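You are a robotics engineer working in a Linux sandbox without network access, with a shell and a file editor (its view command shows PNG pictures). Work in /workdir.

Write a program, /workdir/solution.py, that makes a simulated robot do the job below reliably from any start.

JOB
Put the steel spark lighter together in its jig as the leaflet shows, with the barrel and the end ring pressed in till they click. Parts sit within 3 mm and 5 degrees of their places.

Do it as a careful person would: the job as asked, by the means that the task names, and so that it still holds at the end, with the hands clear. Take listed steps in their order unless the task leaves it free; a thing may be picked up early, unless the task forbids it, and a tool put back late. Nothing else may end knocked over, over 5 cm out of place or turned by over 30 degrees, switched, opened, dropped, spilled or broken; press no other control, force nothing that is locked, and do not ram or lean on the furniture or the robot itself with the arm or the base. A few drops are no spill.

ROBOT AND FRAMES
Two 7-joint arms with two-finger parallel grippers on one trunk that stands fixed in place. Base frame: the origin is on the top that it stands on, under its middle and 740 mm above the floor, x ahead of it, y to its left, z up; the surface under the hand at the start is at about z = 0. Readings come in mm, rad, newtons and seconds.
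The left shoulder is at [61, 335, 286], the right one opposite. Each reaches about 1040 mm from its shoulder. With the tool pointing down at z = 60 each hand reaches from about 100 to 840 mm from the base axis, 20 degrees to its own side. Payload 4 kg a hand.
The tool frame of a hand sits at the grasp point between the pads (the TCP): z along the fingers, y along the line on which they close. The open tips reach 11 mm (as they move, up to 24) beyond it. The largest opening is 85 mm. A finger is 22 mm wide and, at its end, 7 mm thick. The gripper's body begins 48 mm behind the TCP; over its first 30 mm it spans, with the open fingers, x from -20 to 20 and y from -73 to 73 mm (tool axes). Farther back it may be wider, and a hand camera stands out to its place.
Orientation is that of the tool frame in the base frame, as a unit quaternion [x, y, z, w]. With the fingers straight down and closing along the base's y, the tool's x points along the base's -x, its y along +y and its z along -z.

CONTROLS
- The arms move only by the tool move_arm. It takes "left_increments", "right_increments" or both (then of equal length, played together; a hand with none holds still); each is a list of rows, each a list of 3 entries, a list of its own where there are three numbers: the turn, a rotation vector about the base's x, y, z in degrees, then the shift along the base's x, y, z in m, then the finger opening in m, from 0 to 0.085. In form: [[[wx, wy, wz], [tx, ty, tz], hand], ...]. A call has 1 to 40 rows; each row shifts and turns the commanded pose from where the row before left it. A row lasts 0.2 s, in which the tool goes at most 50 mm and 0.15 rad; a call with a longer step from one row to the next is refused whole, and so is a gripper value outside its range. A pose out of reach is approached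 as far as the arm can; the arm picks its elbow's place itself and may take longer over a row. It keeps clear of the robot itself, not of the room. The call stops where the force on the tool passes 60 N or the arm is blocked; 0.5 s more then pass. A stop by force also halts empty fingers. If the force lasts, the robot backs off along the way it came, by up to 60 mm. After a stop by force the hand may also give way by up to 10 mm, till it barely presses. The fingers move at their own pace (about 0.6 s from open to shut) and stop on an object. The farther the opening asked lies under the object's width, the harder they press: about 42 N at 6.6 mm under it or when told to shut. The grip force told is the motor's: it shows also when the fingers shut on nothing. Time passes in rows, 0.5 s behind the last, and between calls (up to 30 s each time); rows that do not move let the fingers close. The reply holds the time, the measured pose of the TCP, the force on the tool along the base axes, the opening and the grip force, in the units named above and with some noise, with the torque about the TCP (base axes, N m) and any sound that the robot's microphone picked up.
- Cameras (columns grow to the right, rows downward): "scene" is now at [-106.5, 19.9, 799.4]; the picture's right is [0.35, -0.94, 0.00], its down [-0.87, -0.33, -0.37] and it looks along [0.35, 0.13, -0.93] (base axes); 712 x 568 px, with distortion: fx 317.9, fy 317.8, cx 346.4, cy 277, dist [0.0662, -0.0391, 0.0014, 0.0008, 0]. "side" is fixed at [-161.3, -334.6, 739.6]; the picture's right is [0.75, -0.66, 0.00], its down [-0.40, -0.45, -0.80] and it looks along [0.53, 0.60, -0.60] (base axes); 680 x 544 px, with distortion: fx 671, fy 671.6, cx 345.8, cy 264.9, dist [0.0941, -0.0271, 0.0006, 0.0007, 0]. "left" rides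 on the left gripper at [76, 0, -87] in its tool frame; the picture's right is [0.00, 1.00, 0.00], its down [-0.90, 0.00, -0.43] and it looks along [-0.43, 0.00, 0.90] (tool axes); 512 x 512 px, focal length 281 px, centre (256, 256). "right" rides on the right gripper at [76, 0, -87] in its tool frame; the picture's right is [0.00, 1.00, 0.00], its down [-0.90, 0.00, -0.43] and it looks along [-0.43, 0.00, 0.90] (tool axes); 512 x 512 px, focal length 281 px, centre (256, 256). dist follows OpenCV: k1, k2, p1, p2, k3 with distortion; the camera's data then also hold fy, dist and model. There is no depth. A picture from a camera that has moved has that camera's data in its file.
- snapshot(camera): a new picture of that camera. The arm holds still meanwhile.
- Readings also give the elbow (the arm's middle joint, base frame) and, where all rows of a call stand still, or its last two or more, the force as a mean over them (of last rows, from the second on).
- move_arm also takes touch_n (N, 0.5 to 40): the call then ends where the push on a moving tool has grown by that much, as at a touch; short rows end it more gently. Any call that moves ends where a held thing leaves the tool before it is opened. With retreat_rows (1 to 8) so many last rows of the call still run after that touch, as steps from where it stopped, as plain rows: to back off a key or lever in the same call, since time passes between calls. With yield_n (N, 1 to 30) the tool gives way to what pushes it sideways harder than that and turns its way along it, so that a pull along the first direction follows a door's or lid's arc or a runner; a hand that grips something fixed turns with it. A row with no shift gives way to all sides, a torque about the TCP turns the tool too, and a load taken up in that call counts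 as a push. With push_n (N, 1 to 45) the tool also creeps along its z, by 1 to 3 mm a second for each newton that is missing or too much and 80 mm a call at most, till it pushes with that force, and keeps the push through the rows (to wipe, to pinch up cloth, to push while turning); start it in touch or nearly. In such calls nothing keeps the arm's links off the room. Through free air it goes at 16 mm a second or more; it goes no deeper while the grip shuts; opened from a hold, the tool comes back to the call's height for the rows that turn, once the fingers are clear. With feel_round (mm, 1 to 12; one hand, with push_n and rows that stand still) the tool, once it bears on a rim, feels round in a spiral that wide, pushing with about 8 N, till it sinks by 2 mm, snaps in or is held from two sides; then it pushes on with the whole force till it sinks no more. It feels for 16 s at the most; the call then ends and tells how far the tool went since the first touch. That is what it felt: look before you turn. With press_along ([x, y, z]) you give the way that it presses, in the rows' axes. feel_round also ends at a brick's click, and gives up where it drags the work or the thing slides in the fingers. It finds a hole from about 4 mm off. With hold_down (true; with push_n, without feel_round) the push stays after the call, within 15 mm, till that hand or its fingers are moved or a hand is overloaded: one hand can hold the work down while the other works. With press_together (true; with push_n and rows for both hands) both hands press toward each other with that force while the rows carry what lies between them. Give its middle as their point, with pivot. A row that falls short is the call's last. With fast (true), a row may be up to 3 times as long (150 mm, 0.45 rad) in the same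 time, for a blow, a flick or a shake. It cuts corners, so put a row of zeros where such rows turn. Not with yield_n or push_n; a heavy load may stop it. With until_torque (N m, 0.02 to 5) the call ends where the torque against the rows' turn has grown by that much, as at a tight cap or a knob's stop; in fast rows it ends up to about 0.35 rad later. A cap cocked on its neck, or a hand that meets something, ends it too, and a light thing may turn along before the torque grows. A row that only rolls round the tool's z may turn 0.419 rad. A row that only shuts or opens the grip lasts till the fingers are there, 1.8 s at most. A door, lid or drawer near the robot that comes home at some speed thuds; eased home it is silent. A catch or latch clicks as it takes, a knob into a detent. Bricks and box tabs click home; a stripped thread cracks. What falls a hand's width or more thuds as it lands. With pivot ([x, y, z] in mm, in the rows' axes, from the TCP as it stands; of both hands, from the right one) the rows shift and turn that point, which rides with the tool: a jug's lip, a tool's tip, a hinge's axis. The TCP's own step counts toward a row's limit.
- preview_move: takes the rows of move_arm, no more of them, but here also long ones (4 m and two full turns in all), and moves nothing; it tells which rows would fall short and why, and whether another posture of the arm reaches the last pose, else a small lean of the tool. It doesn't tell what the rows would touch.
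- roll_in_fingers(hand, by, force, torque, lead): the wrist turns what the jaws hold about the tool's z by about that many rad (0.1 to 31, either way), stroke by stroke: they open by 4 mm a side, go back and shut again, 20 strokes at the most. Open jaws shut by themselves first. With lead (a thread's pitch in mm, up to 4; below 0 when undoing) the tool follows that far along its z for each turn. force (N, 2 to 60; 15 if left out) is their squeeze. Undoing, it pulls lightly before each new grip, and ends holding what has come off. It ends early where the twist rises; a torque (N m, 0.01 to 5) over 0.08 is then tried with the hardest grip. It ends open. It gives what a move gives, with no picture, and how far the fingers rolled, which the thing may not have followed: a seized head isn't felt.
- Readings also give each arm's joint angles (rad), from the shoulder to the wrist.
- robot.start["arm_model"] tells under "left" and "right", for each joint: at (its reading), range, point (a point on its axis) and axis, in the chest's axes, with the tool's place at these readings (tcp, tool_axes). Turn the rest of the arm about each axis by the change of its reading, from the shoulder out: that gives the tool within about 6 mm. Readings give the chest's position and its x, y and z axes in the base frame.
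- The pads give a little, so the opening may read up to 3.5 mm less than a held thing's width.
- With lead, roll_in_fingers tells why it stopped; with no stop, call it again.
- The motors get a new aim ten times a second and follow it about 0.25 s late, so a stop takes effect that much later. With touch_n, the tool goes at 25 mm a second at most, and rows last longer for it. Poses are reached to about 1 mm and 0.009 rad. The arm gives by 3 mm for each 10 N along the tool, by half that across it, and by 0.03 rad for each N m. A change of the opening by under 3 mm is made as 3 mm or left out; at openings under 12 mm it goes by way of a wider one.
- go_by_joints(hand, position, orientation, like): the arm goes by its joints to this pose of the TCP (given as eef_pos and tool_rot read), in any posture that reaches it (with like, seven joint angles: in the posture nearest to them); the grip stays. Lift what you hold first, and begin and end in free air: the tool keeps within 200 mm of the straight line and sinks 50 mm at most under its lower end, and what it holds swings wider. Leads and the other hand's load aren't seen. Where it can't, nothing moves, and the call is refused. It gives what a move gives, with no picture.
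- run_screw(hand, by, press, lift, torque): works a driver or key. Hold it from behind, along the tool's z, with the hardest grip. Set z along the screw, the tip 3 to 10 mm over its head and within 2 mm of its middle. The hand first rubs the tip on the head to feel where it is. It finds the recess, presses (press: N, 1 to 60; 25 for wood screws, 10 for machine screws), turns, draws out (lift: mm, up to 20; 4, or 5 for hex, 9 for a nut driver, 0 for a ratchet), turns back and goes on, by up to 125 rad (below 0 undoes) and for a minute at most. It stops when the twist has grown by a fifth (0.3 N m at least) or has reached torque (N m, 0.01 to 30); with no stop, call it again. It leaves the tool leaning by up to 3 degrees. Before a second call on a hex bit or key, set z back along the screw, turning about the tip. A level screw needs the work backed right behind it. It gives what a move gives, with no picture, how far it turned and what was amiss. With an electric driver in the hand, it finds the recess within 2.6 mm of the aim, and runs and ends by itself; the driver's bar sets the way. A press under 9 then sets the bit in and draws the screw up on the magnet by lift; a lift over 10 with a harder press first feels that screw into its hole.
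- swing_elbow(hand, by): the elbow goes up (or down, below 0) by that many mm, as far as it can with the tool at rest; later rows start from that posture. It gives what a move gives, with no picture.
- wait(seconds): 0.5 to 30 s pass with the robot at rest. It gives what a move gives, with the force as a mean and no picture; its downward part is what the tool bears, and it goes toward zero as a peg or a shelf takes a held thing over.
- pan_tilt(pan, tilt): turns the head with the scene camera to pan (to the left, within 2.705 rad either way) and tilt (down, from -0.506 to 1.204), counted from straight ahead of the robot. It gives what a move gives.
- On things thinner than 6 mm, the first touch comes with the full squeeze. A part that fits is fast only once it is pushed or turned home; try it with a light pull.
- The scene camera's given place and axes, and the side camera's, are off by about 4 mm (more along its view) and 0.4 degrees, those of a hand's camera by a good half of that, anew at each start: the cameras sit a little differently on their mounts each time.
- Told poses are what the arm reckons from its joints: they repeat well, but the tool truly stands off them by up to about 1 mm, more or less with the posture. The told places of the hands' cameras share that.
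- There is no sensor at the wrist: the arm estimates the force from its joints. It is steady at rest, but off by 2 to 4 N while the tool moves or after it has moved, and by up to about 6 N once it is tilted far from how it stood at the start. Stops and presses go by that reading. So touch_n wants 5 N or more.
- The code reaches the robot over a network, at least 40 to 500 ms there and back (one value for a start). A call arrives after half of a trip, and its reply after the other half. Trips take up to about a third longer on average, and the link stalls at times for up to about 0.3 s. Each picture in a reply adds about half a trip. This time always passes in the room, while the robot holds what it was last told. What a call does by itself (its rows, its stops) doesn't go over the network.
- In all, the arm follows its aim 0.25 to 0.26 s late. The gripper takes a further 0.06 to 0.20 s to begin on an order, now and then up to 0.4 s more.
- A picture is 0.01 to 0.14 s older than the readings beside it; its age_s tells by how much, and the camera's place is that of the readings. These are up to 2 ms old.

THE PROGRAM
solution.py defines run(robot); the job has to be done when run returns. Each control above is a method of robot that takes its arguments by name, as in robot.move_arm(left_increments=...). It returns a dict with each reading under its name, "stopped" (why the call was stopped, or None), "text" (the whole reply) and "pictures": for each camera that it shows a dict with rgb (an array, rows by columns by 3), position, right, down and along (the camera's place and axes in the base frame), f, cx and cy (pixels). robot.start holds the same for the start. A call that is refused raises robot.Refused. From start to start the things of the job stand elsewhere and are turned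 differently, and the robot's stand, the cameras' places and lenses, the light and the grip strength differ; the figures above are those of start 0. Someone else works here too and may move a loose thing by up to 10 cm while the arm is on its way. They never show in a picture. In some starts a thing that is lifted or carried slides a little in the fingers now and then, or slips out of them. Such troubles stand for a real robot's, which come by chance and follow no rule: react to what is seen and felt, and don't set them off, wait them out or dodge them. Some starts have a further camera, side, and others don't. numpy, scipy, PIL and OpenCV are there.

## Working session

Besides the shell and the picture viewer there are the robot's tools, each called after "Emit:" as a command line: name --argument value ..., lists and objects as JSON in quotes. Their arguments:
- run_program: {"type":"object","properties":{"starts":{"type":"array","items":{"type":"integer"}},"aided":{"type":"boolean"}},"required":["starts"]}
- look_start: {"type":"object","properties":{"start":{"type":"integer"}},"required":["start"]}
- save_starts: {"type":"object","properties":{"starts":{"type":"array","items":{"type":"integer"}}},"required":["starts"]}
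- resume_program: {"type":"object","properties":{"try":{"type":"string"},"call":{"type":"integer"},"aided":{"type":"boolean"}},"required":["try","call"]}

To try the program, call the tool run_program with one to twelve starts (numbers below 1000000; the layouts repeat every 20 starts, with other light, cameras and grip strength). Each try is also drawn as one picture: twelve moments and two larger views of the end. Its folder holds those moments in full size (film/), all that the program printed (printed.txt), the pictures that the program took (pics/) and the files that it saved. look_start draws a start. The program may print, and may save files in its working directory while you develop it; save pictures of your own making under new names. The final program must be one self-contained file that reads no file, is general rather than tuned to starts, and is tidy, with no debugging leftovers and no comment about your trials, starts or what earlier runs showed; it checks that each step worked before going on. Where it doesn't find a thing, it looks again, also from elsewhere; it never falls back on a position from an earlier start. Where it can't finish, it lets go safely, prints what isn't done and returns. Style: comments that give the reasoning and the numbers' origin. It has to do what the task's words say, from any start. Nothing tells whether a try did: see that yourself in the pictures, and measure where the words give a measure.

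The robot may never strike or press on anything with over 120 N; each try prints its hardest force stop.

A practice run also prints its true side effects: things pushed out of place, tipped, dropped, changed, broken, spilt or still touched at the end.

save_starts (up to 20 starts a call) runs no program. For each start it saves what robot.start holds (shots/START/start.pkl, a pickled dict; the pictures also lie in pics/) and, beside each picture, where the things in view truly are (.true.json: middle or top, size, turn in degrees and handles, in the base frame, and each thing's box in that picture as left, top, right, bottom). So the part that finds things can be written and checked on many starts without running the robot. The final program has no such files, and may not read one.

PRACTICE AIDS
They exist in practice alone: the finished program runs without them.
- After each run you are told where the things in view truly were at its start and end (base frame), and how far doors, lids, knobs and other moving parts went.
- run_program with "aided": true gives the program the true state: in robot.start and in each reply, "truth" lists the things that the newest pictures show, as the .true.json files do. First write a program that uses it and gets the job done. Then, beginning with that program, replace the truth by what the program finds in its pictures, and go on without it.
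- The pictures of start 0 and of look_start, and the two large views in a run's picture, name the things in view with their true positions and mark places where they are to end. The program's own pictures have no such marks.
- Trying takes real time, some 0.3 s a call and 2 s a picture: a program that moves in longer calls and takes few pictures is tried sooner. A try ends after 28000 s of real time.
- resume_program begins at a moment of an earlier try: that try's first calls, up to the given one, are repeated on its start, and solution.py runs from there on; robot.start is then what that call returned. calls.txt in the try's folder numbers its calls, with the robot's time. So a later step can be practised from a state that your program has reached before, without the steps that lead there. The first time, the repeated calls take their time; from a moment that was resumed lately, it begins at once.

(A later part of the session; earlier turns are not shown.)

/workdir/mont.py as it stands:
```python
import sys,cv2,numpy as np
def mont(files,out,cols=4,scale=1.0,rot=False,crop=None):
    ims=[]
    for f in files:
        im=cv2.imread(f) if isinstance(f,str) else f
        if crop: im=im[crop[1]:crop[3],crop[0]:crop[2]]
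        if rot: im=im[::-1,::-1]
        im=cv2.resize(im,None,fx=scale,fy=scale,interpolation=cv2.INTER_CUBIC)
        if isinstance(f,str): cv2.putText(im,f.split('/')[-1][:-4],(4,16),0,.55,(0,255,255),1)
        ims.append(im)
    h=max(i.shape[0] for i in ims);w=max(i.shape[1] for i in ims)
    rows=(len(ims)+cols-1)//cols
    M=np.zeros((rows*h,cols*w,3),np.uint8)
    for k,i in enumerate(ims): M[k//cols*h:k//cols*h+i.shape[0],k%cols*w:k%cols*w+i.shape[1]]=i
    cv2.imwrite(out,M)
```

```bash
cd /workdir; sed -n 286,346p src/60_job.py
```

```text
        puts = [(cost, T, load.at(T @ load.T)) for cost, T in itertools.islice(puts, 45)]
        if not puts:
            raise Setback(f"there is no place to set the {load.name} down")
        # A grasp that is only just in reach may be gone when the part lies a millimetre
        # off. So a pose in which it has lain before costs as much as the worst grasp.
        earlier = [grasp.load.at(grasp.T @ grasp.load.T) for grasp in self.tried]
        for grasps in zip(*(self.next_grasps(self.arms, body) for _, _, body in puts)):
            options = [(cost + grasp.cost + 15 * sum(b.distance(body.corners, 6).max() < 6 for b in earlier), T)
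                       for (cost, T, body), (grasp, _) in zip(puts, grasps) if grasp]
            if options:
                return cheapest(options)[0][1]
        return puts[0][1]

    def set_down(self, arm, ways):
        name, T = arm.load.name, self.best_rest(arm, ways)
        # A part has to get out of the hand even if the other arm is stuck.
        with contextlib.suppress(Setback):
            arm.other.park()
        arm.travel(shift(0, 0, 25) @ T)
        if arm.slide(shift(0, 0, 10) @ T, 3, touch_n=6):
            arm.slide(shift(0, 0, -1) @ T, 1.2, touch_n=5)
        self.world[name] = self.let_go(arm)

    def let_go(self, arm):
        """Open the fingers and lift them off the part, which is returned as it was let go."""
        body, arm.load = arm.held, None
        arm.set_fingers(min(arm.width + 12, 85))
        arm.rise(hover_height(body, arm.T, arm.opening) + 10, 8)
        return body

    # ---- Putting a part in

    def watch(self, arm, aim, poses):
        """Bring the other hand to where it sees this one at those poses from the side."""
        arm.other.opening = 85
        for T in itertools.islice(side_views(arm.other, aim, poses), 8):
            with contextlib.suppress(NoWay):
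                return arm.other.travel(T)
        raise Setback("the other hand can't get a view of the jig")

    def sight(self, arm, fresh=None, first=False):
        """Fit what is in the jig and in the hand to a picture from each hand. Returns their supports by name.

        A part and its hole show in the same pictures, so the cameras' and the arms'
        errors drop out of the offset between them. `fresh` names a part whose height
        is in question; `first` says that the held one may have shifted since it was seen.
        """
        views = [arm.look(), arm.other.look()]
        arm.check_hold()
        cameras = [(views[:1], looseness(0.7, 0.15)), (views[1:], looseness(1.5, 0.3))]
        known, sought = [], []
        for name in ["jig"] + [name for name in self.placed if name not in (*HIDDEN, fresh)]:
            self.world[name] = self.upright(name)
            known.append((self.world[name], looseness((1, 1, 0.1 if name == "jig" else 0.6), (PLAY[name], PLAY[name], 3))))
        if fresh:
            sought.append((self.world[fresh], looseness((0.8, 0.8, 3), (PLAY[fresh], PLAY[fresh], 3))))
        fixed = [body for body in self.world.values() if body.name not in ("jig", *self.placed, fresh)]
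        fit(views, known, cameras, fixed + [body for body, _ in sought] + ([arm.held] if arm.load else []), width=6)
        if arm.load:
            # The pads leave a part free to slide along them and to swing about their line.
            held, pads = arm.held, pad_frame(arm.T, arm.held)
```

```bash
cd /workdir; cat src/20_shapes.py src/35_find.py; cat t39.py
```

```text
# --------------------------------------------------------------------------
# The kit and the robot. All sizes (mm) are measured in close hand-camera
# pictures. A part's origin is the middle of its foot, z runs up its axis.
# --------------------------------------------------------------------------

def wing(sign):
    outline = [(11.5, 12.1), (17, 15.8), (20.9, 16.3), (25.7, 16.3), (30.5, 13.8),
               (31.9, 15.3), (27.2, 21.2), (19.7, 23), (11.5, 23.3)]
    return Solid([(sign * x, z) for x, z in outline][::sign], (-5.1, 5.1),
                 marks=[5, 6] if sign > 0 else [3, 2], colour="red")


SHAPES = {name: Body(name, solids) for name, solids in {
    "jig": [rod(47.8, (0, 11.6), marks=[1, 2], colour="grey"),
            Solid([(7, 11.6), (17, 11.6), (17.1, 91.7), (13.7, 91.9), (13.5, 86), (7, 86)], marks=[1, 2, 3, 5], colour="grey")],
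    "grip": [Solid([(7, 0), (11.9, 0.3), (11.9, 23.7), (10.2, 24), (10.2, 5), (7, 5)], marks=[0, 1, 2, 3, 5], colour="red"),
             wing(1), wing(-1)],
    "barrel": [Solid([(4, 0), (6, 0), (6, 76), (9.5, 77), (9.5, 141.8), (8, 142), (8, 80), (4, 80)],
                     marks=[1, 3, 4, 5], colour="grey")],
    "electrode": [Solid([(0, 0), (0.7, 0), (0.7, 5), (3.5, 9), (3.5, 76), (0, 76)], marks=[], colour="grey"),
                  Solid([(0, 76), (7, 76.2), (7, 85.8), (2.8, 86), (0, 86)], marks=[1, 2, 3], colour="grey")],
    "crystal": [Solid([(0, 0), (4.4, 0), (6.9, 0.3), (6.9, 17.7), (4.4, 18), (0, 18)], marks=[1, 2, 3, 4], colour="yellow")],
    "slug": [Solid([(0, 0), (6.85, 0.3), (6.85, 13.7), (0, 14)], colour="black")],
    "plunger": [Solid([(0, 0), (6.9, 0.5), (6.9, 14.6), (5.2, 15), (5.2, 44.5), (0, 44.5)], marks=[1, 2]),
                Solid([(0, 44.5), (5.5, 44.5), (5.5, 49.7), (4.4, 51.9), (0, 53)], marks=[1, 3], colour="red")],
    "ring": [Solid([(10, 0), (12.35, 0.3), (12.35, 11.7), (5.8, 12), (5.8, 8), (10, 8)], marks=[0, 1, 2, 3], colour="black")],
    # The board with its rack and its holder block; x points away from the robot.
    "board": [box((-120, 120), (-280, 280), (0, 11)),
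              box((44.5, 80.5), (75.5, 180.5), (11, 56)),
              box((28, 64), (-223, -187), (11, 27))],
    # The leaflet stands like a tent; its origin is the middle of its front edge.
    "leaflet": [Solid([(0, 0), (193, 0), (96.5, 265)], (-210, 210))],
    # The wall is close behind the leaflet.
    "wall": [box((193, 600), (-2000, 2000), (0, 2000))],
    "table": [box((-2000, 2000), (-2000, 2000), (-100, 0))],
    # The head's mast with its foot plate, and the columns that the arms stand on.
    "robot": [Solid([(-110, 0), (80, 0), (80, 125), (20, 135), (-70, 860), (-200, 860)], (-45, 45)),
              box((5, 115), (275, 385), (0, 345)), box((5, 115), (-385, -275), (0, 345))],
}.items()}

DOWN = frame(np.diag([-1.0, 1.0, -1.0]))
LENS = np.array([76, 0, -87.0])


def fingertip(gap):
    """How far the tips reach beyond the TCP at that gap, as found by touching the table."""
    return float(np.interp(gap, [0, 14, 25, 45, 65, 85], [23.9, 24.4, 23.7, 22.1, 17.6, 11.1]))


@functools.lru_cache(None)
def hand_shape(gap):
    """The hand's envelope in the tool frame: fingers first, the camera last."""
    t, g = fingertip(gap), gap / 2
    solids = [box((-x, x), (side * g, side * y), z) for x, y, z in [
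        (11, g + 7.5, (t - 6, t)), (11, g + 14.5, (t - 36, t - 5)),
        (14, min(g + 36, 75), (t - 52, t - 36)), (18, 75, (-92, t - 50))] for side in (1, -1)]
    return Body("hand", solids + [
        box((-20, 20), (-42, 42), (-100, -48)), rod(40, (-340, -98)), box((-56, -31), (-32, 32), (-118, -80)),
        box((35, 80), (-48, 48), (-166, -135)), box((35, 99), (-12, 12), (-113, -80))])


@functools.lru_cache(None)
def hand_points(gap, steps=(1.8, 1.8, 5, 5) + (12,) * 9):
    """Points on the hand: close together on the fingertips, which go among the small parts."""
    return np.vstack([s.skin(step) for s, step in zip(hand_shape(gap).solids, steps)])


def finger_points(gap):
    return hand_points(gap, (2.5, 2.5, 8, 8))


# --------------------------------------------------------------------------
# Finding things in pictures
# --------------------------------------------------------------------------

# Both ends of these look and fit alike.
REVERSIBLE = ("crystal", "slug")
# These stand in the rack, at these places on the board.
RACKED = {"barrel": (62.5, 98, 11), "electrode": (62.5, 158, 11)}
# Edge support plus colour fill: the right thing scores from 0.75 (in glare) to 1.7,
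# but up to 1.35 even in a wrong attitude.
FOUND, LIKELY, SURE = 0.7, 1.1, 1.4


def square(size):
    return np.ones((size, size), np.uint8)


def spread(view, mask, z):
    """The mask's biggest patch, laid on the height z."""
    contours = cv2.findContours(mask, cv2.RETR_EXTERNAL, cv2.CHAIN_APPROX_SIMPLE)[0]
    if not contours:
        return np.zeros((0, 2), np.float32)
    return view.on_level(max(contours, key=cv2.contourArea)[:, 0], z)[:, :2].astype(np.float32)


def find_board(views):
    """The board, from the outline of its blue top; None if too little of it shows."""
    masks = [cv2.morphologyEx(np.uint8(v.colours["blue"] > 0.5), cv2.MORPH_OPEN, square(3)) for v in views]
    points = np.vstack([spread(v, cv2.morphologyEx(m, cv2.MORPH_CLOSE, square(9)), 11) for v, m in zip(views, masks)])
    if len(points) < 4:
        return None
    (x, y), (a, b), degrees = cv2.minAreaRect(points)
    if abs(min(a, b) - 240) > 40 or abs(max(a, b) - 560) > 100:
        return None
    return SHAPES["board"].at(shift(x, y, 0) @ turn(Z, wrap(degrees + 90 * (a > b), 180)))


def find_leaflet(views, board):
    """The leaflet, from the long edge on which its pale sheet stands behind the board."""
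    points = []
    for view in views:
        pixels = np.stack(np.meshgrid(*map(np.arange, view.rgb.shape[1::-1])), -1)
        x, y, _ = np.moveaxis(apply(inv(board.T), view.on_level(pixels, 0)), 2, 0)
        mask = np.uint8((view.colours["grey"] > 0.5) & (x > 115) & (np.abs(y) < 500))
        # Opening by 15 pixels (25 mm) takes off any part that leans on the sheet.
        points.append(spread(view, cv2.morphologyEx(mask, cv2.MORPH_OPEN, square(15)), 0))
    points = np.vstack(points)
    if len(points) < 4:
        return None
    hull = cv2.approxPolyDP(cv2.convexHull(points), 9, True)[:, 0]
    edges = [(a, b) for a, b in zip(hull, np.roll(hull, -1, 0)) if abs(np.linalg.norm(b - a) - 420) < 40]
    if not edges:
        return None
    a, b = min(edges, key=lambda e: (e[0] + e[1]) @ board.T[:2, 0])
    return SHAPES["leaflet"].at(shift(*(a + b) / 2, 0) @ turn(Z, wrap(heading(b - a) + 90, 180)))


def ground(world, point, without=None):
    """The height of what a part at that place would rest on."""
    tops = [0.0]
    for body in (world[name] for name in ("board", "jig") if name in world and name != without):
        x, y, _ = apply(inv(body.T), point)
        tops += [body.foot[2] + s.high[2] for s in body.solids if s.distance(np.array([[x, y, s.high[2] - 0.1]]), 1) < 0]
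    return max(tops)


def painted(body):
    """The coloured solids of a body, as a body."""
    return Body(body.name, [s for s in body.solids if s.colour], body.T)


def attitudes(name, upright):
    """The ways in which the part may stand, or else lie or lean, so close that its ends move by 8 mm."""
    shape = SHAPES[name]
    step = min(30, np.degrees(8 / np.linalg.norm(shape.corners - painted(shape).middle, axis=1).max()))
    spins = np.arange(0, 180, step) if name == "grip" else [0]
    if upright:
        return [turn(Z, s) for s in spins]
    # Besides lying flat, parts lean on the board's edge or the leaflet by about 35 or 70 degrees.
    tilts = {"grip": (90,), "jig": (), "barrel": (90,), "electrode": (90,)}.get(name, (35, 70, 90, 110, 145))
    result = [turn(Z, h) @ turn(X, t) for t in tilts if t <= 90 or name not in REVERSIBLE for h in np.arange(0, 360, step)]
    if name == "grip":
        result += [turn(Z, h) @ turn(X, 30) @ turn(Z, s) for h in range(0, 360, 45) for s in range(0, 180, 20)]
    if name in ("grip", "ring"):
        result += [turn(Z, s) @ turn(X, 180) for s in spins]
    return result


def colour_map(view, name, others):
    """Where the picture has the part's colour, leaving out what the other things explain."""
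    colour = painted(SHAPES[name]).solids[0].colour
    known = [b for b in others + view.screens if b.name not in ("table", "board", "wall")]
    if colour == "red":
        known = [b for b in known if b.name in ("grip", "plunger")]
    else:
        # The rack and the holder have dark holes, and look yellow in strong light.
        known += [Body("board", b.solids[1:], b.T) for b in others if b.name == "board" and name not in RACKED]
    return view.colours[colour] * (1 - cv2.dilate(view.cover(known), square(3)))


def likeness(views, maps, body, others, sigma=0.8):
    """Edge support, plus how well the colour fills the body's outline and stops there."""
    scores, weights = [0], [1e-9]
    for view, colours in zip(views, maps):
        trace = Trace(view, body, others, max(2, 2 * sigma))
        inside = view.cover([painted(body)])
        if trace.count < 12 or not inside.any():
            continue
        around = cv2.dilate(inside, square(9)) - cv2.dilate(inside, square(3))
        fill = cv2.mean(colours, inside)[0] - cv2.mean(colours, around)[0]
        scores.append(trace.support(sigma) + fill)
        weights.append(trace.count)
    return float(np.average(scores, weights=weights))


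def resting(body):
    """The prior of a part at rest: standing, it can only shift and spin."""
    if min(body.tilt, 180 - body.tilt) < 4:
        return looseness((4, 4, 0.7), (1, 1, 15) if body.name in RACKED else (0.3, 0.3, 15))
    return looseness((4, 4, 2), 12)


def track(views, body, world, prior=None):
    """The body fitted afresh from where it was, with its score."""
    body, others = body.at(body.T), [b for b in world.values() if b.name != body.name]
    fit(views, [(body, resting(body) if prior is None else prior)], fixed=others)
    if prior is None and 4 < body.tilt < 176:
        # Depth is what the pictures tell least well, but the part has to rest on something.
        gap = min(b.distance(body.corners, 5).min() for b in others if b.name in ("table", "board", "jig", "barrel"))
        body.T = shift(0, 0, -gap) @ body.T
        fit(views, [(body, looseness((2, 2, 0.3), 2))], fixed=others, width=3)
    return likeness(views, [colour_map(v, body.name, others) for v in views], body, others), body


def is_long(load):
    return load is not None and load.high[2] > 50


def pad_frame(T, held):
    """Where the pads bear, 15 mm beyond the TCP, with y on the line on which they close and z along the part."""
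    across = unit(np.cross(T[:3, 1], held.axis))
    return frame(np.column_stack([across, T[:3, 1], np.cross(across, T[:3, 1])]), apply(T, 15 * Z))


def rehold(views, held, pads, others, prior):
    """The held part, fitted from the likeliest ways in which it may have slid or swung between the pads."""
    # Edges tell badly how far the plunger has slid along itself, but its red cap shows it.
    maps = [colour_map(view, held.name, others) * (held.name == "plunger") for view in views]
    # A short part has no lever to swing by, and its pictures fit about as well at 12 degrees as at none.
    slides, swings = (range(-5, 21, 5), range(-16, 17, 4)) if is_long(held) else ((-5, 0, 5, 10), [0])
    guesses = [held.at(pads @ shift(x, 0, z) @ turn(Y, degrees) @ inv(pads) @ held.T)
               for x, z, degrees in itertools.product((-5, 0, 5), slides, swings)]
    bodies = [held.at(held.T)] + sorted(guesses, key=lambda body: likeness(views, maps, body, others, 2))[-3:]
    for i, body in enumerate(bodies):
        fit(views, [(body, prior)], fixed=others, width=6 if i else 4)
    # A part that has moved has to show clearly better than one that hasn't.
    return max(bodies, key=lambda body: likeness(views, maps, body, others) + 0.05 * (body is bodies[0]))


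def patches(view, colours, shape, world):
    """The middle pixels of the colour's patches that lie on the table and could be the shape."""
    size = np.prod(np.sort(shape.high - shape.low)[1:])
    # Opening takes off the grey line, up to 4 pixels wide, where blue and wood meet.
    width = 5 if shape.solids[0].colour in ("grey", "black") else 3
    mask = cv2.morphologyEx(np.uint8(colours > 0.5), cv2.MORPH_CLOSE, square(width))
    _, _, stats, centres = cv2.connectedComponentsWithStats(cv2.morphologyEx(mask, cv2.MORPH_OPEN, square(width)))
    for area, pixel in zip(stats[1:, cv2.CC_STAT_AREA], centres[1:]):
        place = view.on_level(pixel, 20)
        on_table = place[0] > 60 and abs(place[1] - world["board"].foot[1]) < 520
        if on_table and 0.1 < area / view.scale(place) ** 2 / size < 3:
            yield pixel


def laid(shape, T, view, pixel, world):
    """The shape in that attitude on the pixel's line of sight, as far along it as the ground allows."""
    anchor, corners = painted(shape.at(T)).middle, shape.at(T).corners
    lowest = corners[corners[:, 2] < corners[:, 2].min() + 0.3].mean(0)
    for level in {ground(world, view.on_level(pixel, z + anchor[2] - lowest[2]) + lowest - anchor, shape.name) for z in (0, 11)}:
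        body = shape.at(shift(view.on_level(pixel, level + anchor[2] - lowest[2]) - anchor) @ T)
        if world["leaflet"].distance(body.corners, 0).min() > -6:
            yield body


def perched(views, name, world):
    """The best (score, body) for the part hanging askew in the barrel's mouth."""
    others = list(world.values())
    maps = [colour_map(view, name, others) for view in views]
    guesses = [SHAPES[name].at(shift(world["barrel"].top) @ turn(Z, way) @ turn(X, tilt))
               for way, tilt in itertools.product(range(0, 360, 15), (10, 20, 30))]
    return track(views, max(guesses, key=lambda body: likeness(views, maps, body, others, 2)), world)


def search(views, name, world, near=None, avoid=()):
    """The best (score, body) for the part, on any patch of its colour that is by `near` and not by the points `avoid`."""
    shape, others = SHAPES[name], [b for b in world.values() if b.name != name]
    maps = [colour_map(v, name, others) for v in views]
    spots = [(v, pixel) for v, colours in zip(views, maps) for pixel in patches(v, colours, painted(shape), world)
             if (near is None or v.miss(pixel, near) < 45) and all(v.miss(pixel, point) > 25 for point in avoid)]
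    best = (0, None)
    for upright in (True, False):
        guesses = [(likeness(views, maps, body, others, 2), i, body) for i, spot in enumerate(spots)
                   for T in attitudes(name, upright) for body in laid(shape, T, *spot, world)]
        guesses.sort(key=lambda g: -g[0])
        for _, _, body in guesses[:3 if upright else 6]:
            score, body = track(views, body, world)
            # A leaning pose has more freedom to fit, so it has to be clearly better.
            if score > best[0] + (0.1 if best[1] and not upright and best[1].tilt < 4 else 0):
                best = (score, body)
        if best[0] > (LIKELY if near is None else SURE):
            break
        spots = [spots[i] for i in list(dict.fromkeys(g[1] for g in guesses))[:3]]
    return best
"""ring: upright against upside down, in the close views"""
from dev.ut import *
S=load_src(); ims=[]
for d in sorted(sum((glob.glob('runs/'+p) for p in sys.argv[1:]),[])):
    try: R=Run(S,d)
    except Exception: continue
    if '043_start48' in d: continue
    for e in R.L:
        if e[0]=='scene' and e[1]=='inspect ring' and len(e)>6 and 'ring' in e[6]:
            W={b[0]:R.body(b) for b in e[4]}; V=[R.view(v) for v in e[3]]; b=W['ring']
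            f=b.at(b.T@S.about((0,0,6),S.turn(S.X,180)))
            (s0,b0),(s1,b1)=S.track(V,b,W),S.track(V,f,W)
            print(d[5:],e[2],'true %d'%e[6]['ring']['tilt'],'as found (%.0f) %.2f'%(b0.tilt,s0),'flipped %.2f'%s1,'diff %.2f'%(s0-s1))
            if len(ims)<18 and (e[6]['ring']['tilt']>170 and len(ims)<12 or len(ims)>=12 and b.tilt<5):
                ims+=[overlay(S,V[0],[b0],'%s %d'%(d[5:],e[2]),200,margin=6,plain=True),overlay(S,V[0],[b0],'',200,margin=6),overlay(S,V[0],[b1],'flipped',200,margin=6)]
mont(ims,'a.png',6)
```

```bash
cd /workdir; cat src/30_fit.py
```

```text
# --------------------------------------------------------------------------
# Pictures, and fitting bodies to their edges
# --------------------------------------------------------------------------

def ramp(values, zero, one):
    return np.clip((values - zero) / (one - zero), 0, 1)


def colour_classes(rgb, tint):
    """How blue, red, yellow, grey and black each pixel is, from 0 to 1, and the board's tint.

    Ratios of the channels don't change in shade. With the board's blue set to a
    warmth of -0.48, wood reads +0.5 and steel, black and white about 0; red has
    a greenness under -0.2, yellow over 0.12, and all else about 0. `tint` is the
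    board's warmth and greenness in an earlier picture of this camera. Without
    it, the board has to show: it is then known as the coldest thing in sight.
    """
    r, g, b = np.moveaxis(np.log(cv2.GaussianBlur(rgb, (0, 0), 0.8) + 6), 2, 0)
    warmth, green, lit = r - b, g - (r + b) / 2, g > min(np.log(60), np.median(g) - 0.2)
    board = lit & (warmth < 0.2 + (tint[0] if tint else np.percentile(warmth[lit], 1)))
    if board.sum() > 1000 or not tint:
        tint = np.median(warmth[board]), np.median(green[board])
    warmth, green = warmth - tint[0] - 0.48, green - tint[1] + 0.02
    red, yellow = ramp(green, -0.12, -0.24), ramp(green, 0.08, 0.16)
    plain = 1 - np.maximum(red, yellow)
    grey = ramp(np.abs(warmth + 0.02), 0.33, 0.23) * plain
    # Black takes on the tint of what lies round it, but has under half its
    # brightness; where it shines it is grey.
    brightness = cv2.GaussianBlur(rgb.max(2), (0, 0), 0.8)
    relative = brightness / (cv2.medianBlur(np.uint8(brightness), 71) + 1.0)
    return {"blue": ramp(warmth, -0.28, -0.38) * plain, "red": red, "yellow": yellow, "grey": grey,
            "black": np.maximum(ramp(relative, 0.58, 0.45) * plain, grey)}, tint


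class View:
    """A picture with its camera's pose. `screens` are the bodies that may hide things."""

    def __init__(self, picture, mount=None, screens=(), tint=None):
        self.f, self.centre = picture["f"], np.array([picture["cx"], picture["cy"]]) - 0.5
        self.rgb = picture["rgb"].astype(np.float32)
        if "dist" in picture:
            lens = np.array([[self.f, 0, self.centre[0]], [0, self.f, self.centre[1]], [0, 0, 1]])
            self.rgb = cv2.undistort(self.rgb, lens, np.array(picture["dist"], float))
        axes = np.column_stack([picture[k] for k in ("right", "down", "along")])
        self.told = frame(Rotation.from_matrix(axes).as_matrix(), picture["position"])
        self.T = self.told if mount is None else self.told @ mount
        self.screens = list(screens)
        self.colours, self.tint = colour_classes(self.rgb, tint)
        # Light smoothing takes out the grain; slopes are taken relative to the
        # brightness, so that an edge counts alike in light and in shade.
        smooth = cv2.GaussianBlur(self.rgb, (0, 0), 0.6)
        self.slopes = [cv2.Scharr(smooth, -1, dx, 1 - dx) / 32 for dx in (1, 0)]
        self.level = cv2.GaussianBlur(self.rgb.mean(2), (0, 0), 2.5) + 25

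    @property
    def eye(self):
        return self.T[:3, 3]

    def project(self, points):
        local = apply(inv(self.T), points)
        return self.centre + self.f * local[..., :2] / np.maximum(local[..., 2:], 1)

    def ray(self, pixels):
        flat = (np.asarray(pixels, float) - self.centre) / self.f
        return unit(np.concatenate([flat, np.ones_like(flat[..., :1])], -1) @ self.T[:3, :3].T)

    def miss(self, pixel, point):
        """By how much the pixel's ray misses the point."""
        return np.linalg.norm(np.cross(point - self.eye, self.ray(pixel)))

    def on_level(self, pixels, z):
        """Where the pixels' rays meet the height z."""
        ray = self.ray(pixels)
        return self.eye + ray * (z - self.eye[2]) / np.minimum(ray[..., 2:], -0.05)

    def scale(self, point):
        """Pixels to a millimetre at that point."""
        return self.f / max(apply(inv(self.T), point)[2], 1)

    def cover(self, bodies):
        """A mask of the pixels that the bodies cover, each solid taken as convex."""
        mask = np.zeros(self.rgb.shape[:2], np.uint8)
        for body in bodies:
            for solid in body.solids:
                points = apply(body.T, solid.corners)
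                points = points[(points - self.eye) @ self.T[:3, 2] > 20]
                if len(points) > 2:
                    cv2.fillConvexPoly(mask, cv2.convexHull(np.int32(self.project(points) * 8)), 1, shift=3)
        return mask

    def sees(self, points, bodies):
        """Which points lie in the picture with none of the bodies in front of them."""
        pixels = self.project(points)
        seen = np.all((pixels > 4) & (pixels < np.array(self.rgb.shape[1::-1]) - 5), 1)
        # Steps of 1 mm near the point catch the thinnest wall, the barrel's 1.5 mm.
        steps = np.r_[0.7:30:1.0, 30:170:2.5, 170:np.linalg.norm(self.eye - points.mean(0)) - 60:4]
        towards = unit(self.eye - points)
        for body in bodies:
            size = np.linalg.norm(body.high - body.low) / 2
            live = seen & (np.linalg.norm(np.cross(body.middle - points, towards), axis=1) < size)
            if live.any():
                away = np.linalg.norm(body.middle - points[live], axis=1)
                near = steps[(steps > away.min() - size) & (steps < away.max() + size)]
                trail = points[live, None] + near[:, None] * towards[live, None]
                blocked = body.distance(trail.reshape(-1, 3), 0) < -0.12
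                seen[live] = ~blocked.reshape(live.sum(), len(near)).any(1)
        return seen


def sample(image, pixels):
    pixels = pixels.astype(np.float32)
    return cv2.remap(image, pixels[..., 0], pixels[..., 1], cv2.INTER_CUBIC, borderMode=cv2.BORDER_REPLICATE)


class Trace:
    """A body's visible edge points in one view, with the picture's edges across each of them."""

    def __init__(self, view, body, others, width):
        self.view, self.body = view, body
        # A point every 2 pixels or so; big bodies get a few hundred in all.
        step = max(2 / view.scale(body.middle), np.linalg.norm(body.high - body.low) / 120)
        eye = apply(inv(body.T), view.eye)
        curves = [c for s in body.solids for c in s.edges(eye, step)]
        points = apply(body.T, np.vstack([c[0] for c in curves]))
        tangents = np.vstack([c[1] for c in curves]) @ body.T[:3, :3].T
        seen = view.sees(points, [body] + others + view.screens)
        self.points, tangents = points[seen], tangents[seen]
        self.count = len(self.points)
        if not self.count:
            return
        self.pixels = view.project(self.points)
        along = unit(view.project(self.points + 0.1 * tangents) - self.pixels)
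        self.normals = np.c_[-along[:, 1], along[:, 0]]
        # How far each pixel moves across its edge for a millimetre along x, y, z.
        self.gain = np.stack([((view.project(self.points + 0.1 * e) - self.pixels) * self.normals).sum(1) * 10
                              for e in np.eye(3)], 1)
        offsets = np.arange(-width - 1, width + 1.1, 0.5)
        grid = self.pixels[:, None] + offsets[:, None] * self.normals[:, None]
        gx, gy = (sample(g, grid) for g in view.slopes)
        across = ((gx * self.normals[:, :1, None] + gy * self.normals[:, 1:, None]) ** 2).sum(2)
        height = np.sqrt(across)
        a, b, c = height[:, :-2], height[:, 1:-1], height[:, 2:]
        self.offsets = offsets[1:-1] + 0.25 * (a - c) / np.minimum(a - 2 * b + c, -1e-6)
        # Grain gives a relative slope of about 0.02 a pixel; 0.07 counts as half an edge.
        # An edge that runs across the model's counts for nothing.
        relative = b / sample(view.level, grid[:, 1:-1])
        aligned = (across / ((gx ** 2 + gy ** 2).sum(2) + 1e-6))[:, 1:-1]
        self.strength = ((b > a) & (b >= c)) * relative ** 2 / (relative ** 2 + 0.07 ** 2) * aligned ** 3
        best = np.argsort(-self.strength, 1)[:, :int(3 + width / 2)]
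        self.strength = np.take_along_axis(self.strength, best, 1)
        self.offsets = np.take_along_axis(self.offsets, best, 1).clip(-99, 99)

    def match(self, moved, sigma):
        """Weights of the picture's edges, for points that have moved by `moved` pixels."""
        return self.strength * np.exp(-0.5 * ((self.offsets - moved[..., None]) / sigma) ** 2)

    def support(self, sigma=0.8):
        """The share of the points that lie on an edge of the picture."""
        return float(self.match(np.zeros(self.count), sigma).max(1).mean()) if self.count else 0.0

    def rows(self, pivot):
        """Pixel motion for a shift (mm) and a turn (rad) about the pivot."""
        return np.c_[self.gain, np.cross(self.points - pivot, self.gain)]


def looseness(mm, degrees, axes=None):
    """The weight matrix of a prior, from its spreads along and about three axes."""
    weights = np.diag(1 / np.r_[np.broadcast_to(mm, 3), np.radians(np.broadcast_to(degrees, 3))] ** 2)
    both = np.kron(np.eye(2), np.eye(3) if axes is None else axes[:3, :3])
    return both @ weights @ both.T


def nudge(step, pivot):
    return shift(step[:3]) @ about(pivot, frame(Rotation.from_rotvec(step[3:]).as_matrix()))


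def fit(views, free, cameras=(), fixed=(), width=5):
    """Move bodies, and cameras, till the bodies' edges lie on those of the pictures.

    free:    (body, prior) pairs; the prior ties the body to the pose it came with.
    cameras: (views, prior) pairs; the views share one error of the camera's
             mount, and the prior is in the camera's axes.
    Edges are sought within `width` pixels. Returns each free body's support.
    """
    bodies = [body for body, _ in free]
    priors = [prior for _, prior in list(free) + list(cameras)]
    prior = np.zeros((6 * len(priors),) * 2)
    for i, block in enumerate(priors):
        prior[6 * i:6 * i + 6, 6 * i:6 * i + 6] = block
    total = np.zeros(len(prior))
    for reach in (width, max(width / 2, 2.5), 2, None):
        traces = [Trace(v, b, [o for o in bodies + list(fixed) if o is not b], reach or 2)
                  for v in views for b in bodies]
        traces = [t for t in traces if t.count]
        if reach is None or not traces:
            break
        jacobians = []
        for t in traces:
            J = np.zeros((t.count, len(total)))
            i = bodies.index(t.body)
            J[:, 6 * i:6 * i + 6] = t.rows(t.body.middle)
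            for i, (group, _) in enumerate(cameras, len(bodies)):
                if t.view in group:
                    J[:, 6 * i:6 * i + 6] = -t.rows(t.view.eye) @ np.kron(np.eye(2), t.view.T[:3, :3])
            jacobians.append(J)
        step = np.zeros(len(total))
        # Edges are matched softly, first from afar and then ever more closely.
        for sigma in np.geomspace(reach / 2, max(reach / 6, 0.5), 10):
            lhs, rhs = prior.copy(), -prior @ total
            for t, J in zip(traces, jacobians):
                weights = t.match(J @ step, sigma)
                mass = weights.sum(1) + 1e-9
                # Neighbouring points err alike, so each counts for a third.
                trust = mass / (mass + 0.25) / (3 * sigma ** 2)
                lhs += J.T @ (J * trust[:, None])
                rhs += J.T @ (trust * (weights * t.offsets).sum(1) / mass)
            step = np.linalg.solve(lhs, rhs)
        total += step
        for i, body in enumerate(bodies):
            body.T = nudge(step[6 * i:6 * i + 6], body.middle) @ body.T
        for i, (group, _) in enumerate(cameras, len(bodies)):
            for view in group:
                view.T = view.T @ nudge(step[6 * i:6 * i + 6], np.zeros(3))
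    return [sum(t.support() * t.count for t in traces if t.body is b)
            / max(sum(t.count for t in traces if t.body is b), 1) for b in bodies]
```

```bash
cd /workdir; cat src/50_grasp.py
```

```text
# --------------------------------------------------------------------------
# Choosing viewpoints, grasps and places to put a part
# --------------------------------------------------------------------------

# Where the pads may bear: the ends of the line of contact (across, up), the width there, how much
# of the line they should cover, the ways in which they may close, and how much less the gap may read.
Handle = collections.namedtuple("Handle", "start end width cover spins give", defaults=[3.5])
ROUND = range(0, 360, 15)
HANDLES = {
    # The grip is taken by its hub, between the wings, or else by the wing tips.
    "grip": [Handle((0, 23.7), (0, 0), 24, 11.5, (0, 180, 15, 195, -15, 165)),
             Handle((-5, 15), (5, 15), 64, 8, (90, 270, 80, 100, 260, 280))],
    "barrel": [Handle((0, 142), (0, 80), 19, 16.5, ROUND)],
    "electrode": [Handle((0, 86), (0, 76), 14, 5.5, ROUND)],
    "crystal": [Handle((0, 18), (0, 0), 14, 8.5, ROUND)],
    "slug": [Handle((0, 14), (0, 0), 14, 6.5, ROUND)],
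    "plunger": [Handle((0, 50), (0, 15), 11, 12.5, ROUND)],
    "ring": [Handle((0, 12), (0, 0), 25, 8.5, ROUND)],
}
# The tool's angles to the part's axis that are tried.
PITCHES = [sign * p for p in (10, 20, 35, 45, 55, 65, 80, 90, 100, 110, 135, 150) for sign in (1, -1)] + [0]
# Farther from upright than this, the hand's body comes too near the table; over the jig it may lie level.
MOST_LEAN, LEVEL = 56, 95
# The fingers come down this much wider than the part; the narrower way is for tight spots.
SLACKS = (16, 9)
# A part waits this far above its hole, or the fingertips above a part, while pictures are taken.
HOVER = 20

Grasp = collections.namedtuple("Grasp", "cost arm T load handle opening")


def in_sight(eye, point, bodies, spare):
    """Whether the line of sight passes all the bodies with that much to spare."""
    line = spaced(point + unit(eye - point) * 2 * spare, eye, 3)
    return all(b.distance(line, spare).min() >= spare for b in bodies)


def easiest(arm, poses, gap, obstacles):
    """Of these poses, the free one that takes the least effort and the least turning."""
    for _, T in cheapest((arm.effort(T) + np.linalg.norm(turn_vector(arm.T, T)), T) for T in poses):
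        if arm.room([T], gap, obstacles) >= 0:
            return T
    raise Setback(f"the {arm.side} hand can't get over the jig")


def close_views(arms, body):
    """An arm and two poses, 90 mm apart for depth, from which it sees the part from near by."""
    aim = body.middle if body.tilt > 10 else body.top - min(20, body.high[2] / 2) * Z
    options = []
    for arm, azimuth, distance, pitch in itertools.product(arms, range(0, 360, 20), (190, 240, 300), (0, 20, -20)):
        poses = [stance(aim, distance, azimuth, 62 - pitch / 2, pitch, aside) for aside in (-45, 45)]
        options.append((arm.effort(*poses) + distance / 80 + abs(pitch) / 40, arm, poses))
    for _, arm, poses in cheapest(options):
        screens = [b for b in arm.world.values() if b.name not in (body.name, "table", "board")]
        if (all(in_sight(apply(T, LENS), aim, screens, 6) for T in poses)
                and arm.room(poses, 85, arm.obstacles(other_at=arm.other.home)) >= ROUTE_ROOM - 1):
            return arm, poses
    raise Setback(f"no hand can get a close look at the {body.name}")


def blindness(load, T, direction):
    """The cost of watching a hand at the pose T from that direction.

    Seen along the line on which the pads close, a finger hides a short part;
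    but only from there does it show how a long one has swung between them.
    """
    along = abs(direction @ T[:3, 1])
    return 15 * max(0, 0.8 - along) ** 2 if is_long(load) else along ** 2


def side_views(watcher, aim, worker_poses):
    """Poses, the best first, from which the idle hand sees the other one's work from the side."""
    worker = watcher.other
    hands = [hand_shape(worker.gap).at(T) for T in worker_poses]
    obstacles = watcher.obstacles(other_at=worker_poses[-1]) + hands
    # A long part is lined up while the hand is still high, at the last of the poses.
    screens = hands[-1:] if is_long(worker.load) else hands
    screens = screens + [b for b in watcher.world.values() if np.linalg.norm((b.middle - aim)[:2]) > 15]
    options = []
    for azimuth, distance, (elevation, pitch) in itertools.product(
            range(0, 360, 15), (210, 250, 290), ((15, 45), (20, 35), (25, 25), (35, 15))):
        T = stance(aim, distance, azimuth, elevation, pitch)
        blind = blindness(worker.load, worker_poses[0], unit(apply(T, LENS) - aim))
        options.append((watcher.effort(T) + distance / 80 + elevation / 30 + blind, T))
    for _, T in cheapest(options):
        if in_sight(apply(T, LENS), aim, screens, 2) and watcher.room([T], 85, obstacles) >= ROUTE_ROOM - 1:
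            yield T


@functools.lru_cache(None)
def placements(handle, pitch):
    """(cost, part's pose in the tool frame) for the ways to lay the handle between the pads."""
    start, end = (np.array([x, 0, z]) for x, z in (handle.start, handle.end))
    tip, result = fingertip(handle.width), []
    for x in np.arange(-15, 16, 3):
        most = 3
        for depth in np.arange(-7.5, 21):
            held = shift(x, 0, tip - depth) @ inv(DOWN @ turn(Y, pitch)) @ shift(-start)
            line = apply(held, spaced(start, end, 0.5))
            # The last few millimetres of a pad, at its end or its sides, hold less and less.
            hold = ramp(tip - line[:, 2], 0, 4) * ramp(np.abs(line[:, 0]), 11, 8.5)
            contact = min(hold.sum() / 2, handle.cover)
            # Going deeper is worth it only while the pads get more of the part.
            if contact > most + 0.2:
                most = contact
                result.append((3 * (1 - contact / handle.cover) + abs(hold @ line[:, 0] / hold.sum()) / 10, held))
    return cheapest(result)


def free_spots(world, name):
    """The five places on the board that suit best for setting the part down."""
    board, size = world["board"], np.linalg.norm(SHAPES[name].high - SHAPES[name].low) / 2
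    spots = apply(board.T, list(itertools.product((-70, -35, 0, 35), range(-200, 201, 50), [11])))
    things = [b for b in world.values() if b.name not in (name, "table", "board")] + [Body("board", board.solids[1:], board.T)]
    room = np.min([b.distance(spots + 5 * Z, size + 45) for b in things], 0)
    # Both arms work at ease round (330, 0).
    order = np.argsort(np.linalg.norm((spots - (330, 0, 0)) * (1, 0.4, 0), axis=1) / 8 - room)
    return [spots[i] for i in order[:5] if room[i] > size + 5]


def lying(load):
    """The attitudes in which the held part lies with the pads at its sides."""
    # A ring that is upside down can't be turned a full quarter; it tips over the last 10 degrees by itself.
    tilt = 100 if load.name == "ring" else 90
    return [turn(load.T[1, :3] * (1, 1, 0), sign * tilt) for sign in (1, -1)]


def standing(load):
    return [np.eye(4)]


def rests(load, spots, way):
    """Poses of the held part on those spots, in the attitudes `way(load)`."""
    for spot, T, spin in itertools.product(spots, way(load), range(0, 360, 30)):
        body = load.at(turn(Z, spin) @ T)
        yield shift(spot - (*body.middle[:2], body.corners[:, 2].min())) @ body.T


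def ways_to_move(body):
    """(handles, their frames, way to rest) for setting the part down elsewhere, the better ways first."""
    # The grip comes to lie flat only when it is held by its wings. The long parts would topple if they stood.
    yield HANDLES[body.name][-1:], frames(body), lying
    if body.name not in RACKED:
        yield HANDLES[body.name], frames(body), standing
    # A part that has rolled against an edge leaves no room for a finger behind it. It is pinched from
    # wherever there is room, by its ends or corner to corner, and may then turn to a narrower hold.
    level = shift(body.middle) @ turn(Z, heading(body.axis))
    skin, pinches = apply(inv(level), body.skin(2)), []
    for spin in range(0, 180, 15):
        x, y, _ = apply(turn(Z, -spin), skin).T
        width = int(np.ceil(2 * np.abs(y[np.abs(x) < 11]).max()))
        if width < 80:
            pinches.append(Handle((-6, 0), (6, 0), width, 10, (spin, spin + 180), 6.5))
    yield pinches, [level], lambda load: [body.T]


def frames(body):
    """The part's pose, and the pose end for end if that makes no difference."""
    return [body.T, body.T @ about((0, 0, body.high[2] / 2), turn(X, 180))][:1 + (body.name in REVERSIBLE)]


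def put_poses(arm, load, seats, lift):
    """(cost, tool pose) for the seats that the arm reaches, also from `lift` mm above, the best first."""
    poses = [seat @ inv(load.T) for seat in seats]
    return cheapest((arm.effort(T, shift(0, 0, lift) @ T) + angle(T[:3, 2], -Z) / 45, T)
                    for T in poses if angle(T[:3, 2], -Z) < (LEVEL if T[2, 3] > 90 else MOST_LEAN))


def free_puts(arm, load, width, seats, lift):
    """Those of them at which the arm is clear of all else; the fingertips' last 5 mm are checked apart."""
    obstacles = arm.obstacles(load.name, arm.other.home)
    for cost, T in put_poses(arm, load, seats, lift):
        if arm.room([shift(0, 0, z) @ T for z in (5, lift)], min(width + SLACKS[0], 85), obstacles) >= 0:
            yield cost, T


def hover_height(body, T, opening):
    """How far above T the fingertips are well over the part."""
    return HOVER + max(0, body.corners[:, 2].max() - apply(T, finger_points(opening))[:, 2].min())


def choose_grasp(arms, body, handles, poses, seats, lift, tried):
    """The cheapest grasp with which an arm can both take the part and put it on one of `seats(load)`.

    The handles are given in the frames `poses`. The first of the arms is preferred,
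    and so is a grasp unlike those `tried` before. None if there is no such grasp.
    """
    options = []
    for P, handle, pitch in itertools.product(poses, handles, PITCHES):
        # A round part's x is counted from its steepest way up, so that the pads can close level.
        zero = heading(P[2, :3]) if handle.spins is ROUND and body.tilt > 4 else 0
        for spin in handle.spins:
            T = P @ turn(Z, zero + spin) @ inv(placements(handle, pitch)[0][1])
            lean, skew = angle(T[:3, 2], -Z), abs(angle(T[:3, 1], Z) - 90)
            if lean < MOST_LEAN and skew < 22:
                aslant = 0 if handle.spins is ROUND else abs(np.sin(np.radians(2 * spin)))
                cost = (lean + abs(pitch) + 2 * skew) / 30 + aslant + handle.width / 40
                for i, arm in enumerate(arms):
                    repeats = sum(g.arm is arm and np.linalg.norm(turn_vector(g.T, T)) < 0.6 for g in tried)
                    total = cost + arm.effort(T, shift(0, 0, 40) @ T) + 0.3 * i + 0.4 * repeats
                    options.append((total, arm, P @ turn(Z, zero + spin), handle, pitch))
    best, puts = Grasp(np.inf, *[None] * 5), {}
    for cost, arm, P, handle, pitch in cheapest(options):
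        if cost >= best.cost:
            break
        obstacles = arm.obstacles(body.name, arm.other.home)
        spun = inv(P) @ body.T if handle.spins is not ROUND else np.eye(4)
        key = (arm.side, handle, pitch, round(heading(spun[:3, 0])))
        if key not in puts:
            puts[key] = deliverable(arm, body, handle, pitch, spun, seats, lift)
        if not puts[key]:
            continue
        for slack in SLACKS:
            opening = min(handle.width + slack, 85)
            tools = [P @ inv(held) for _, held in puts[key]]
            spare = np.minimum(*(clearances(tools, finger_points(gap), obstacles, 3) for gap in (handle.width, opening)))
            totals = [cost + extra + (3 - s) / 5 + (SLACKS[0] - slack) / 15 if s >= 0 else np.inf
                      for (extra, _), s in zip(puts[key], spare)]
            i = int(np.argmin(totals))
            if totals[i] < best.cost:
                way = [shift(0, 0, z) @ tools[i] for z in np.linspace(0, hover_height(body, tools[i], opening), 5)]
                if arm.room(way, opening, obstacles + [body]) >= 0:
                    best = Grasp(totals[i], arm, tools[i], body.at(puts[key][i][1] @ spun), handle, opening)
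    return best if best.arm else None


def deliverable(arm, body, handle, pitch, spun, seats, lift):
    """Those placements, with their cost, that let the arm bring the part to one of the seats."""
    options = placements(handle, pitch)
    load = body.at(options[0][1] @ spun)
    reachable = put_poses(arm, load, seats(load), lift)
    if not reachable:
        return []
    # How near the fingertips come to the seat is the same from all sides.
    seat = reachable[0][1] @ options[0][1]
    near = [b for b in arm.world.values() if b.name in ("table", "board", "jig", *HANDLES) and b.name != body.name
            and (b.name in MARGINS or np.linalg.norm((b.foot - seat[:3, 3])[:2]) < 10)]
    spare = clearances([seat @ inv(held) for _, held in options], finger_points(handle.width), near, 1)
    options = [o for o, s in zip(options, spare) if s >= 0.2]
    if not options:
        return []
    load = body.at(options[0][1] @ spun)
    for cost, _ in free_puts(arm, load, handle.width, seats(load), lift):
        return [(extra + cost, held) for extra, held in options]
    return []
```

```bash
cd /workdir; cat dev/ut.py | head -80; OMP_NUM_THREADS=1 timeout 550 python t39.py '03*' '04*' 2>&1 | tail -70
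```

```text
import glob,json,pickle,sys
import numpy as np,cv2
from mont import mont
np.set_printoptions(precision=2,suppress=True,linewidth=170)
def load_src(upto='99'):
    import types
    m=types.ModuleType('S'); src=''.join(open(f).read() for f in sorted(glob.glob('/workdir/src/*.py')) if f.split('/')[-1][:2]<=upto)
    open('/tmp/S.py','w').write(src); exec(compile(src,'/tmp/S.py','exec'),m.__dict__); return m
def pic(path):
    d=json.load(open(path[:-4]+'.json')); d['rgb']=cv2.imread(path)[:,:,::-1].copy(); return d
def overlay(S,view,bodies,tag='',size=420,margin=10,fixed=(),rot=True,plain=False,centre=None,half=None):
    P=np.vstack([view.project(b.skin(5)) for b in bodies]); c=(P.min(0)+P.max(0))/2; h=(P.max(0)-P.min(0)).max()/2+margin
    if centre is not None: c=np.array(centre,float)
    if half is not None: h=half
    s=size/(2*h); M=np.array([[s,0,size/2-s*c[0]],[0,s,size/2-s*c[1]]])
    if rot: M=-M+[[0,0,size],[0,0,size]]
    im=cv2.warpAffine(np.ascontiguousarray(view.rgb[:,:,::-1]),M,(size,size),flags=cv2.INTER_CUBIC)
    im=(255*(im.clip(0,255)/255)**0.7).astype(np.uint8)
    if not plain:
      for b in bodies:
        t=S.Trace(view,b,[o for o in list(bodies)+list(fixed) if o is not b],2)
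        if not t.count: continue
        m=t.match(np.zeros(t.count),.8).max(1)
        for p,w in zip(t.pixels@M[:,:2].T+M[:,2],m):
            cv2.circle(im,tuple(np.round(p*8).astype(int)),8,(0,255,0) if w>.35 else (255,0,255),-1,cv2.LINE_AA,3)
    cv2.putText(im,tag,(3,13),0,.45,(0,255,255),1)
    return im
class Run:
    def __init__(s,S,d):
        s.S=S; s.d=d if d.startswith('runs') else sorted(glob.glob(f'runs/*{d}'))[-1]; s.L=pickle.load(open(s.d+'/log.pkl','rb'))
        ns=[e[1] for e in s.L if e[0]=='call' and e[2]=='snapshot']
        fs=[f for f in sorted(glob.glob(s.d+'/pics/*.png'),key=lambda f:int(f.split('/')[-1].split('_')[0])) if '/000_' not in f]
        fs=fs[-len(ns):] if len(fs)>len(ns) else fs
        s.files=dict(zip(ns,fs)); s.truth=([e[1] for e in s.L if e[0]=='truth'] or [None])[-1]
    def file(s,n): return s.files[n[0]] if n[0] else f'{s.d}/pics/000_{n[1]}.png'
    def body(s,b):
        S=s.S
        if b[0]=='hand': return S.Body('hand',S.hand_shape(int(round(b[3]))).solids[:b[2]],b[1])
        return S.SHAPES[b[0]].at(b[1].copy())
    def view(s,v):
        V=s.S.View(pic(s.file(v['n'])),screens=[s.body(b) for b in v['screens']]); V.T=v['T'].copy(); V.n=v['n']; return V
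    def shots(s,tag,side=None): return [s.view(e[3]) for e in s.L if e[0]=='shot' and e[1]==tag and side in(None,e[2])]
def tomo(S,pairs,rs,zs,vis=True):
    """mean oriented edge strength on circles (r,z) of bodies; pairs=(view,body)"""
    a=np.linspace(0,2*np.pi,48,endpoint=False); Z,Rr,A=np.meshgrid(zs,rs,a,indexing='ij')
    P=np.stack([Rr*np.cos(A),Rr*np.sin(A),Z],-1).reshape(-1,3); Tn=np.stack([-np.sin(A),np.cos(A),0*A],-1).reshape(-1,3)
    acc=0
    for v,b in pairs:
        p=v.project(S.apply(b.T,P)); t=S.unit(v.project(S.apply(b.T,P+.1*Tn))-p)
        g=p.reshape(len(zs),-1,2); gx,gy=(S.sample(s,g).reshape(-1,3) for s in v.slopes); lev=S.sample(v.level,g).reshape(-1)
        ac=np.linalg.norm(-gx*t[:,1:]+gy*t[:,:1],axis=1)/lev; al=np.linalg.norm(gx*t[:,:1]+gy*t[:,1:],axis=1)/lev
        acc=acc+np.sqrt(np.maximum(ac-al,0)).reshape(len(zs),len(rs),-1).mean(2)
    return acc/len(pairs)
def tomoimg(S,pairs,name,rr,zr,step=.2,px=24):
    rs=np.arange(*rr,step); zs=np.arange(*zr,step); m=tomo(S,pairs,rs,zs)
    from scipy.ndimage import maximum_filter
    pk=np.argwhere((m==maximum_filter(m,7))&(m>m.min()+.3*(m.max()-m.min())))
    print(name,'peaks',[(round(float(rs[j]),1),round(float(zs[i]),1),round(float(m[i,j]),2)) for i,j in sorted(pk,key=lambda q:-m[q[0],q[1]])[:9]])
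    im=cv2.applyColorMap((255*(m-m.min())/(m.max()-m.min())).astype(np.uint8)[::-1],cv2.COLORMAP_INFERNO); im=cv2.resize(im,None,fx=px*step,fy=px*step,interpolation=cv2.INTER_CUBIC)
    for so in S.SHAPES[name].solids:
        if not so.y: cv2.polylines(im,[np.round(np.c_[(so.outline[:,0]-rs[0]+step/2)*px,(zs[-1]+step/2-so.outline[:,1])*px]).astype(np.int32)],True,(0,255,0),1)
    cv2.putText(im,name,(3,13),0,.45,(255,255,255),1); return im
def calibrated(S,R,side):
    J=np.array(R.truth['jig']['centre'])*[1,1,0]+[0,0,11]
    V=R.shots('calib',side)+R.shots('survey',side); jig=S.SHAPES['jig'].at(S.shift(J+[2,-2,0]))
    s=S.fit(V,[(jig,S.looseness((5,5,.1),.05))],[(V,S.looseness((2,2,3),.3))],width=8)
    return S.inv(V[0].told)@V[0].T,jig,V,s[0],J
DATA=sorted(glob.glob('runs/009*')+glob.glob('runs/010*'))
def state(S,R,n):
    """A Job as it stood after call n (world from the last scene logged)."""
    class Rb: pass
    r=Rb(); r.start={}
    for e in R.L:
        if e[0]=='call' and e[1]<=n: r.start.update(e[4])
    J=S.Job(r); sc=[e for e in R.L if e[0]=='scene' and e[2]<=n][-1]
    for b in sc[4]: J.world[b[0]]=R.body(b)
    return J
def why(S,arm,goal):
    start=arm.aim; roll=arm.posture(start)[2]; joint=arm.sign*np.degrees(arm.read("joint angles")[6])
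    swung=S.frame((S.swing(start[:3,2],goal[:3,2])@start)[:3,:3],goal[:3,3])
030_start101 279 true 0 as found (0) 1.68 flipped 1.43 diff 0.26
030_start107 332 true 0 as found (0) 1.57 flipped 1.31 diff 0.26
031_start110 325 true 36 as found (35) 1.56 flipped 1.39 diff 0.17
031_start133 294 true 36 as found (38) 1.26 flipped 1.11 diff 0.15
032_start102 273 true 0 as found (0) 1.68 flipped 1.42 diff 0.26
032_start104 301 true 0 as found (0) 1.45 flipped 1.21 diff 0.23
033_start105 267 true 0 as found (0) 1.72 flipped 1.44 diff 0.28
033_start116 284 true 0 as found (0) 1.59 flipped 1.33 diff 0.26
034_start119 256 true 0 as found (0) 1.55 flipped 1.30 diff 0.26
035_start118 278 true 0 as found (0) 1.58 flipped 1.35 diff 0.24
035_start67 297 true 0 as found (0) 1.53 flipped 1.26 diff 0.27
037_start118 110 true 0 as found (0) 1.61 flipped 1.36 diff 0.25
042_start213 357 true 36 as found (36) 1.36 flipped 1.18 diff 0.18
045_start42 44 true 0 as found (0) 1.64 flipped 1.39 diff 0.25
046_start45 366 true 0 as found (0) 1.70 flipped 1.42 diff 0.28
046_start45 386 true 90 as found (90) 1.40 flipped 1.29 diff 0.11
046_start45 409 true 180 as found (0) 1.29 flipped 1.31 diff -0.02
046_start45 506 true 180 as found (0) 1.35 flipped 1.32 diff 0.03
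046_start45 689 true 180 as found (0) 1.32 flipped 1.35 diff -0.03
046_start45 865 true 180 as found (0) 1.36 flipped 1.31 diff 0.05
```

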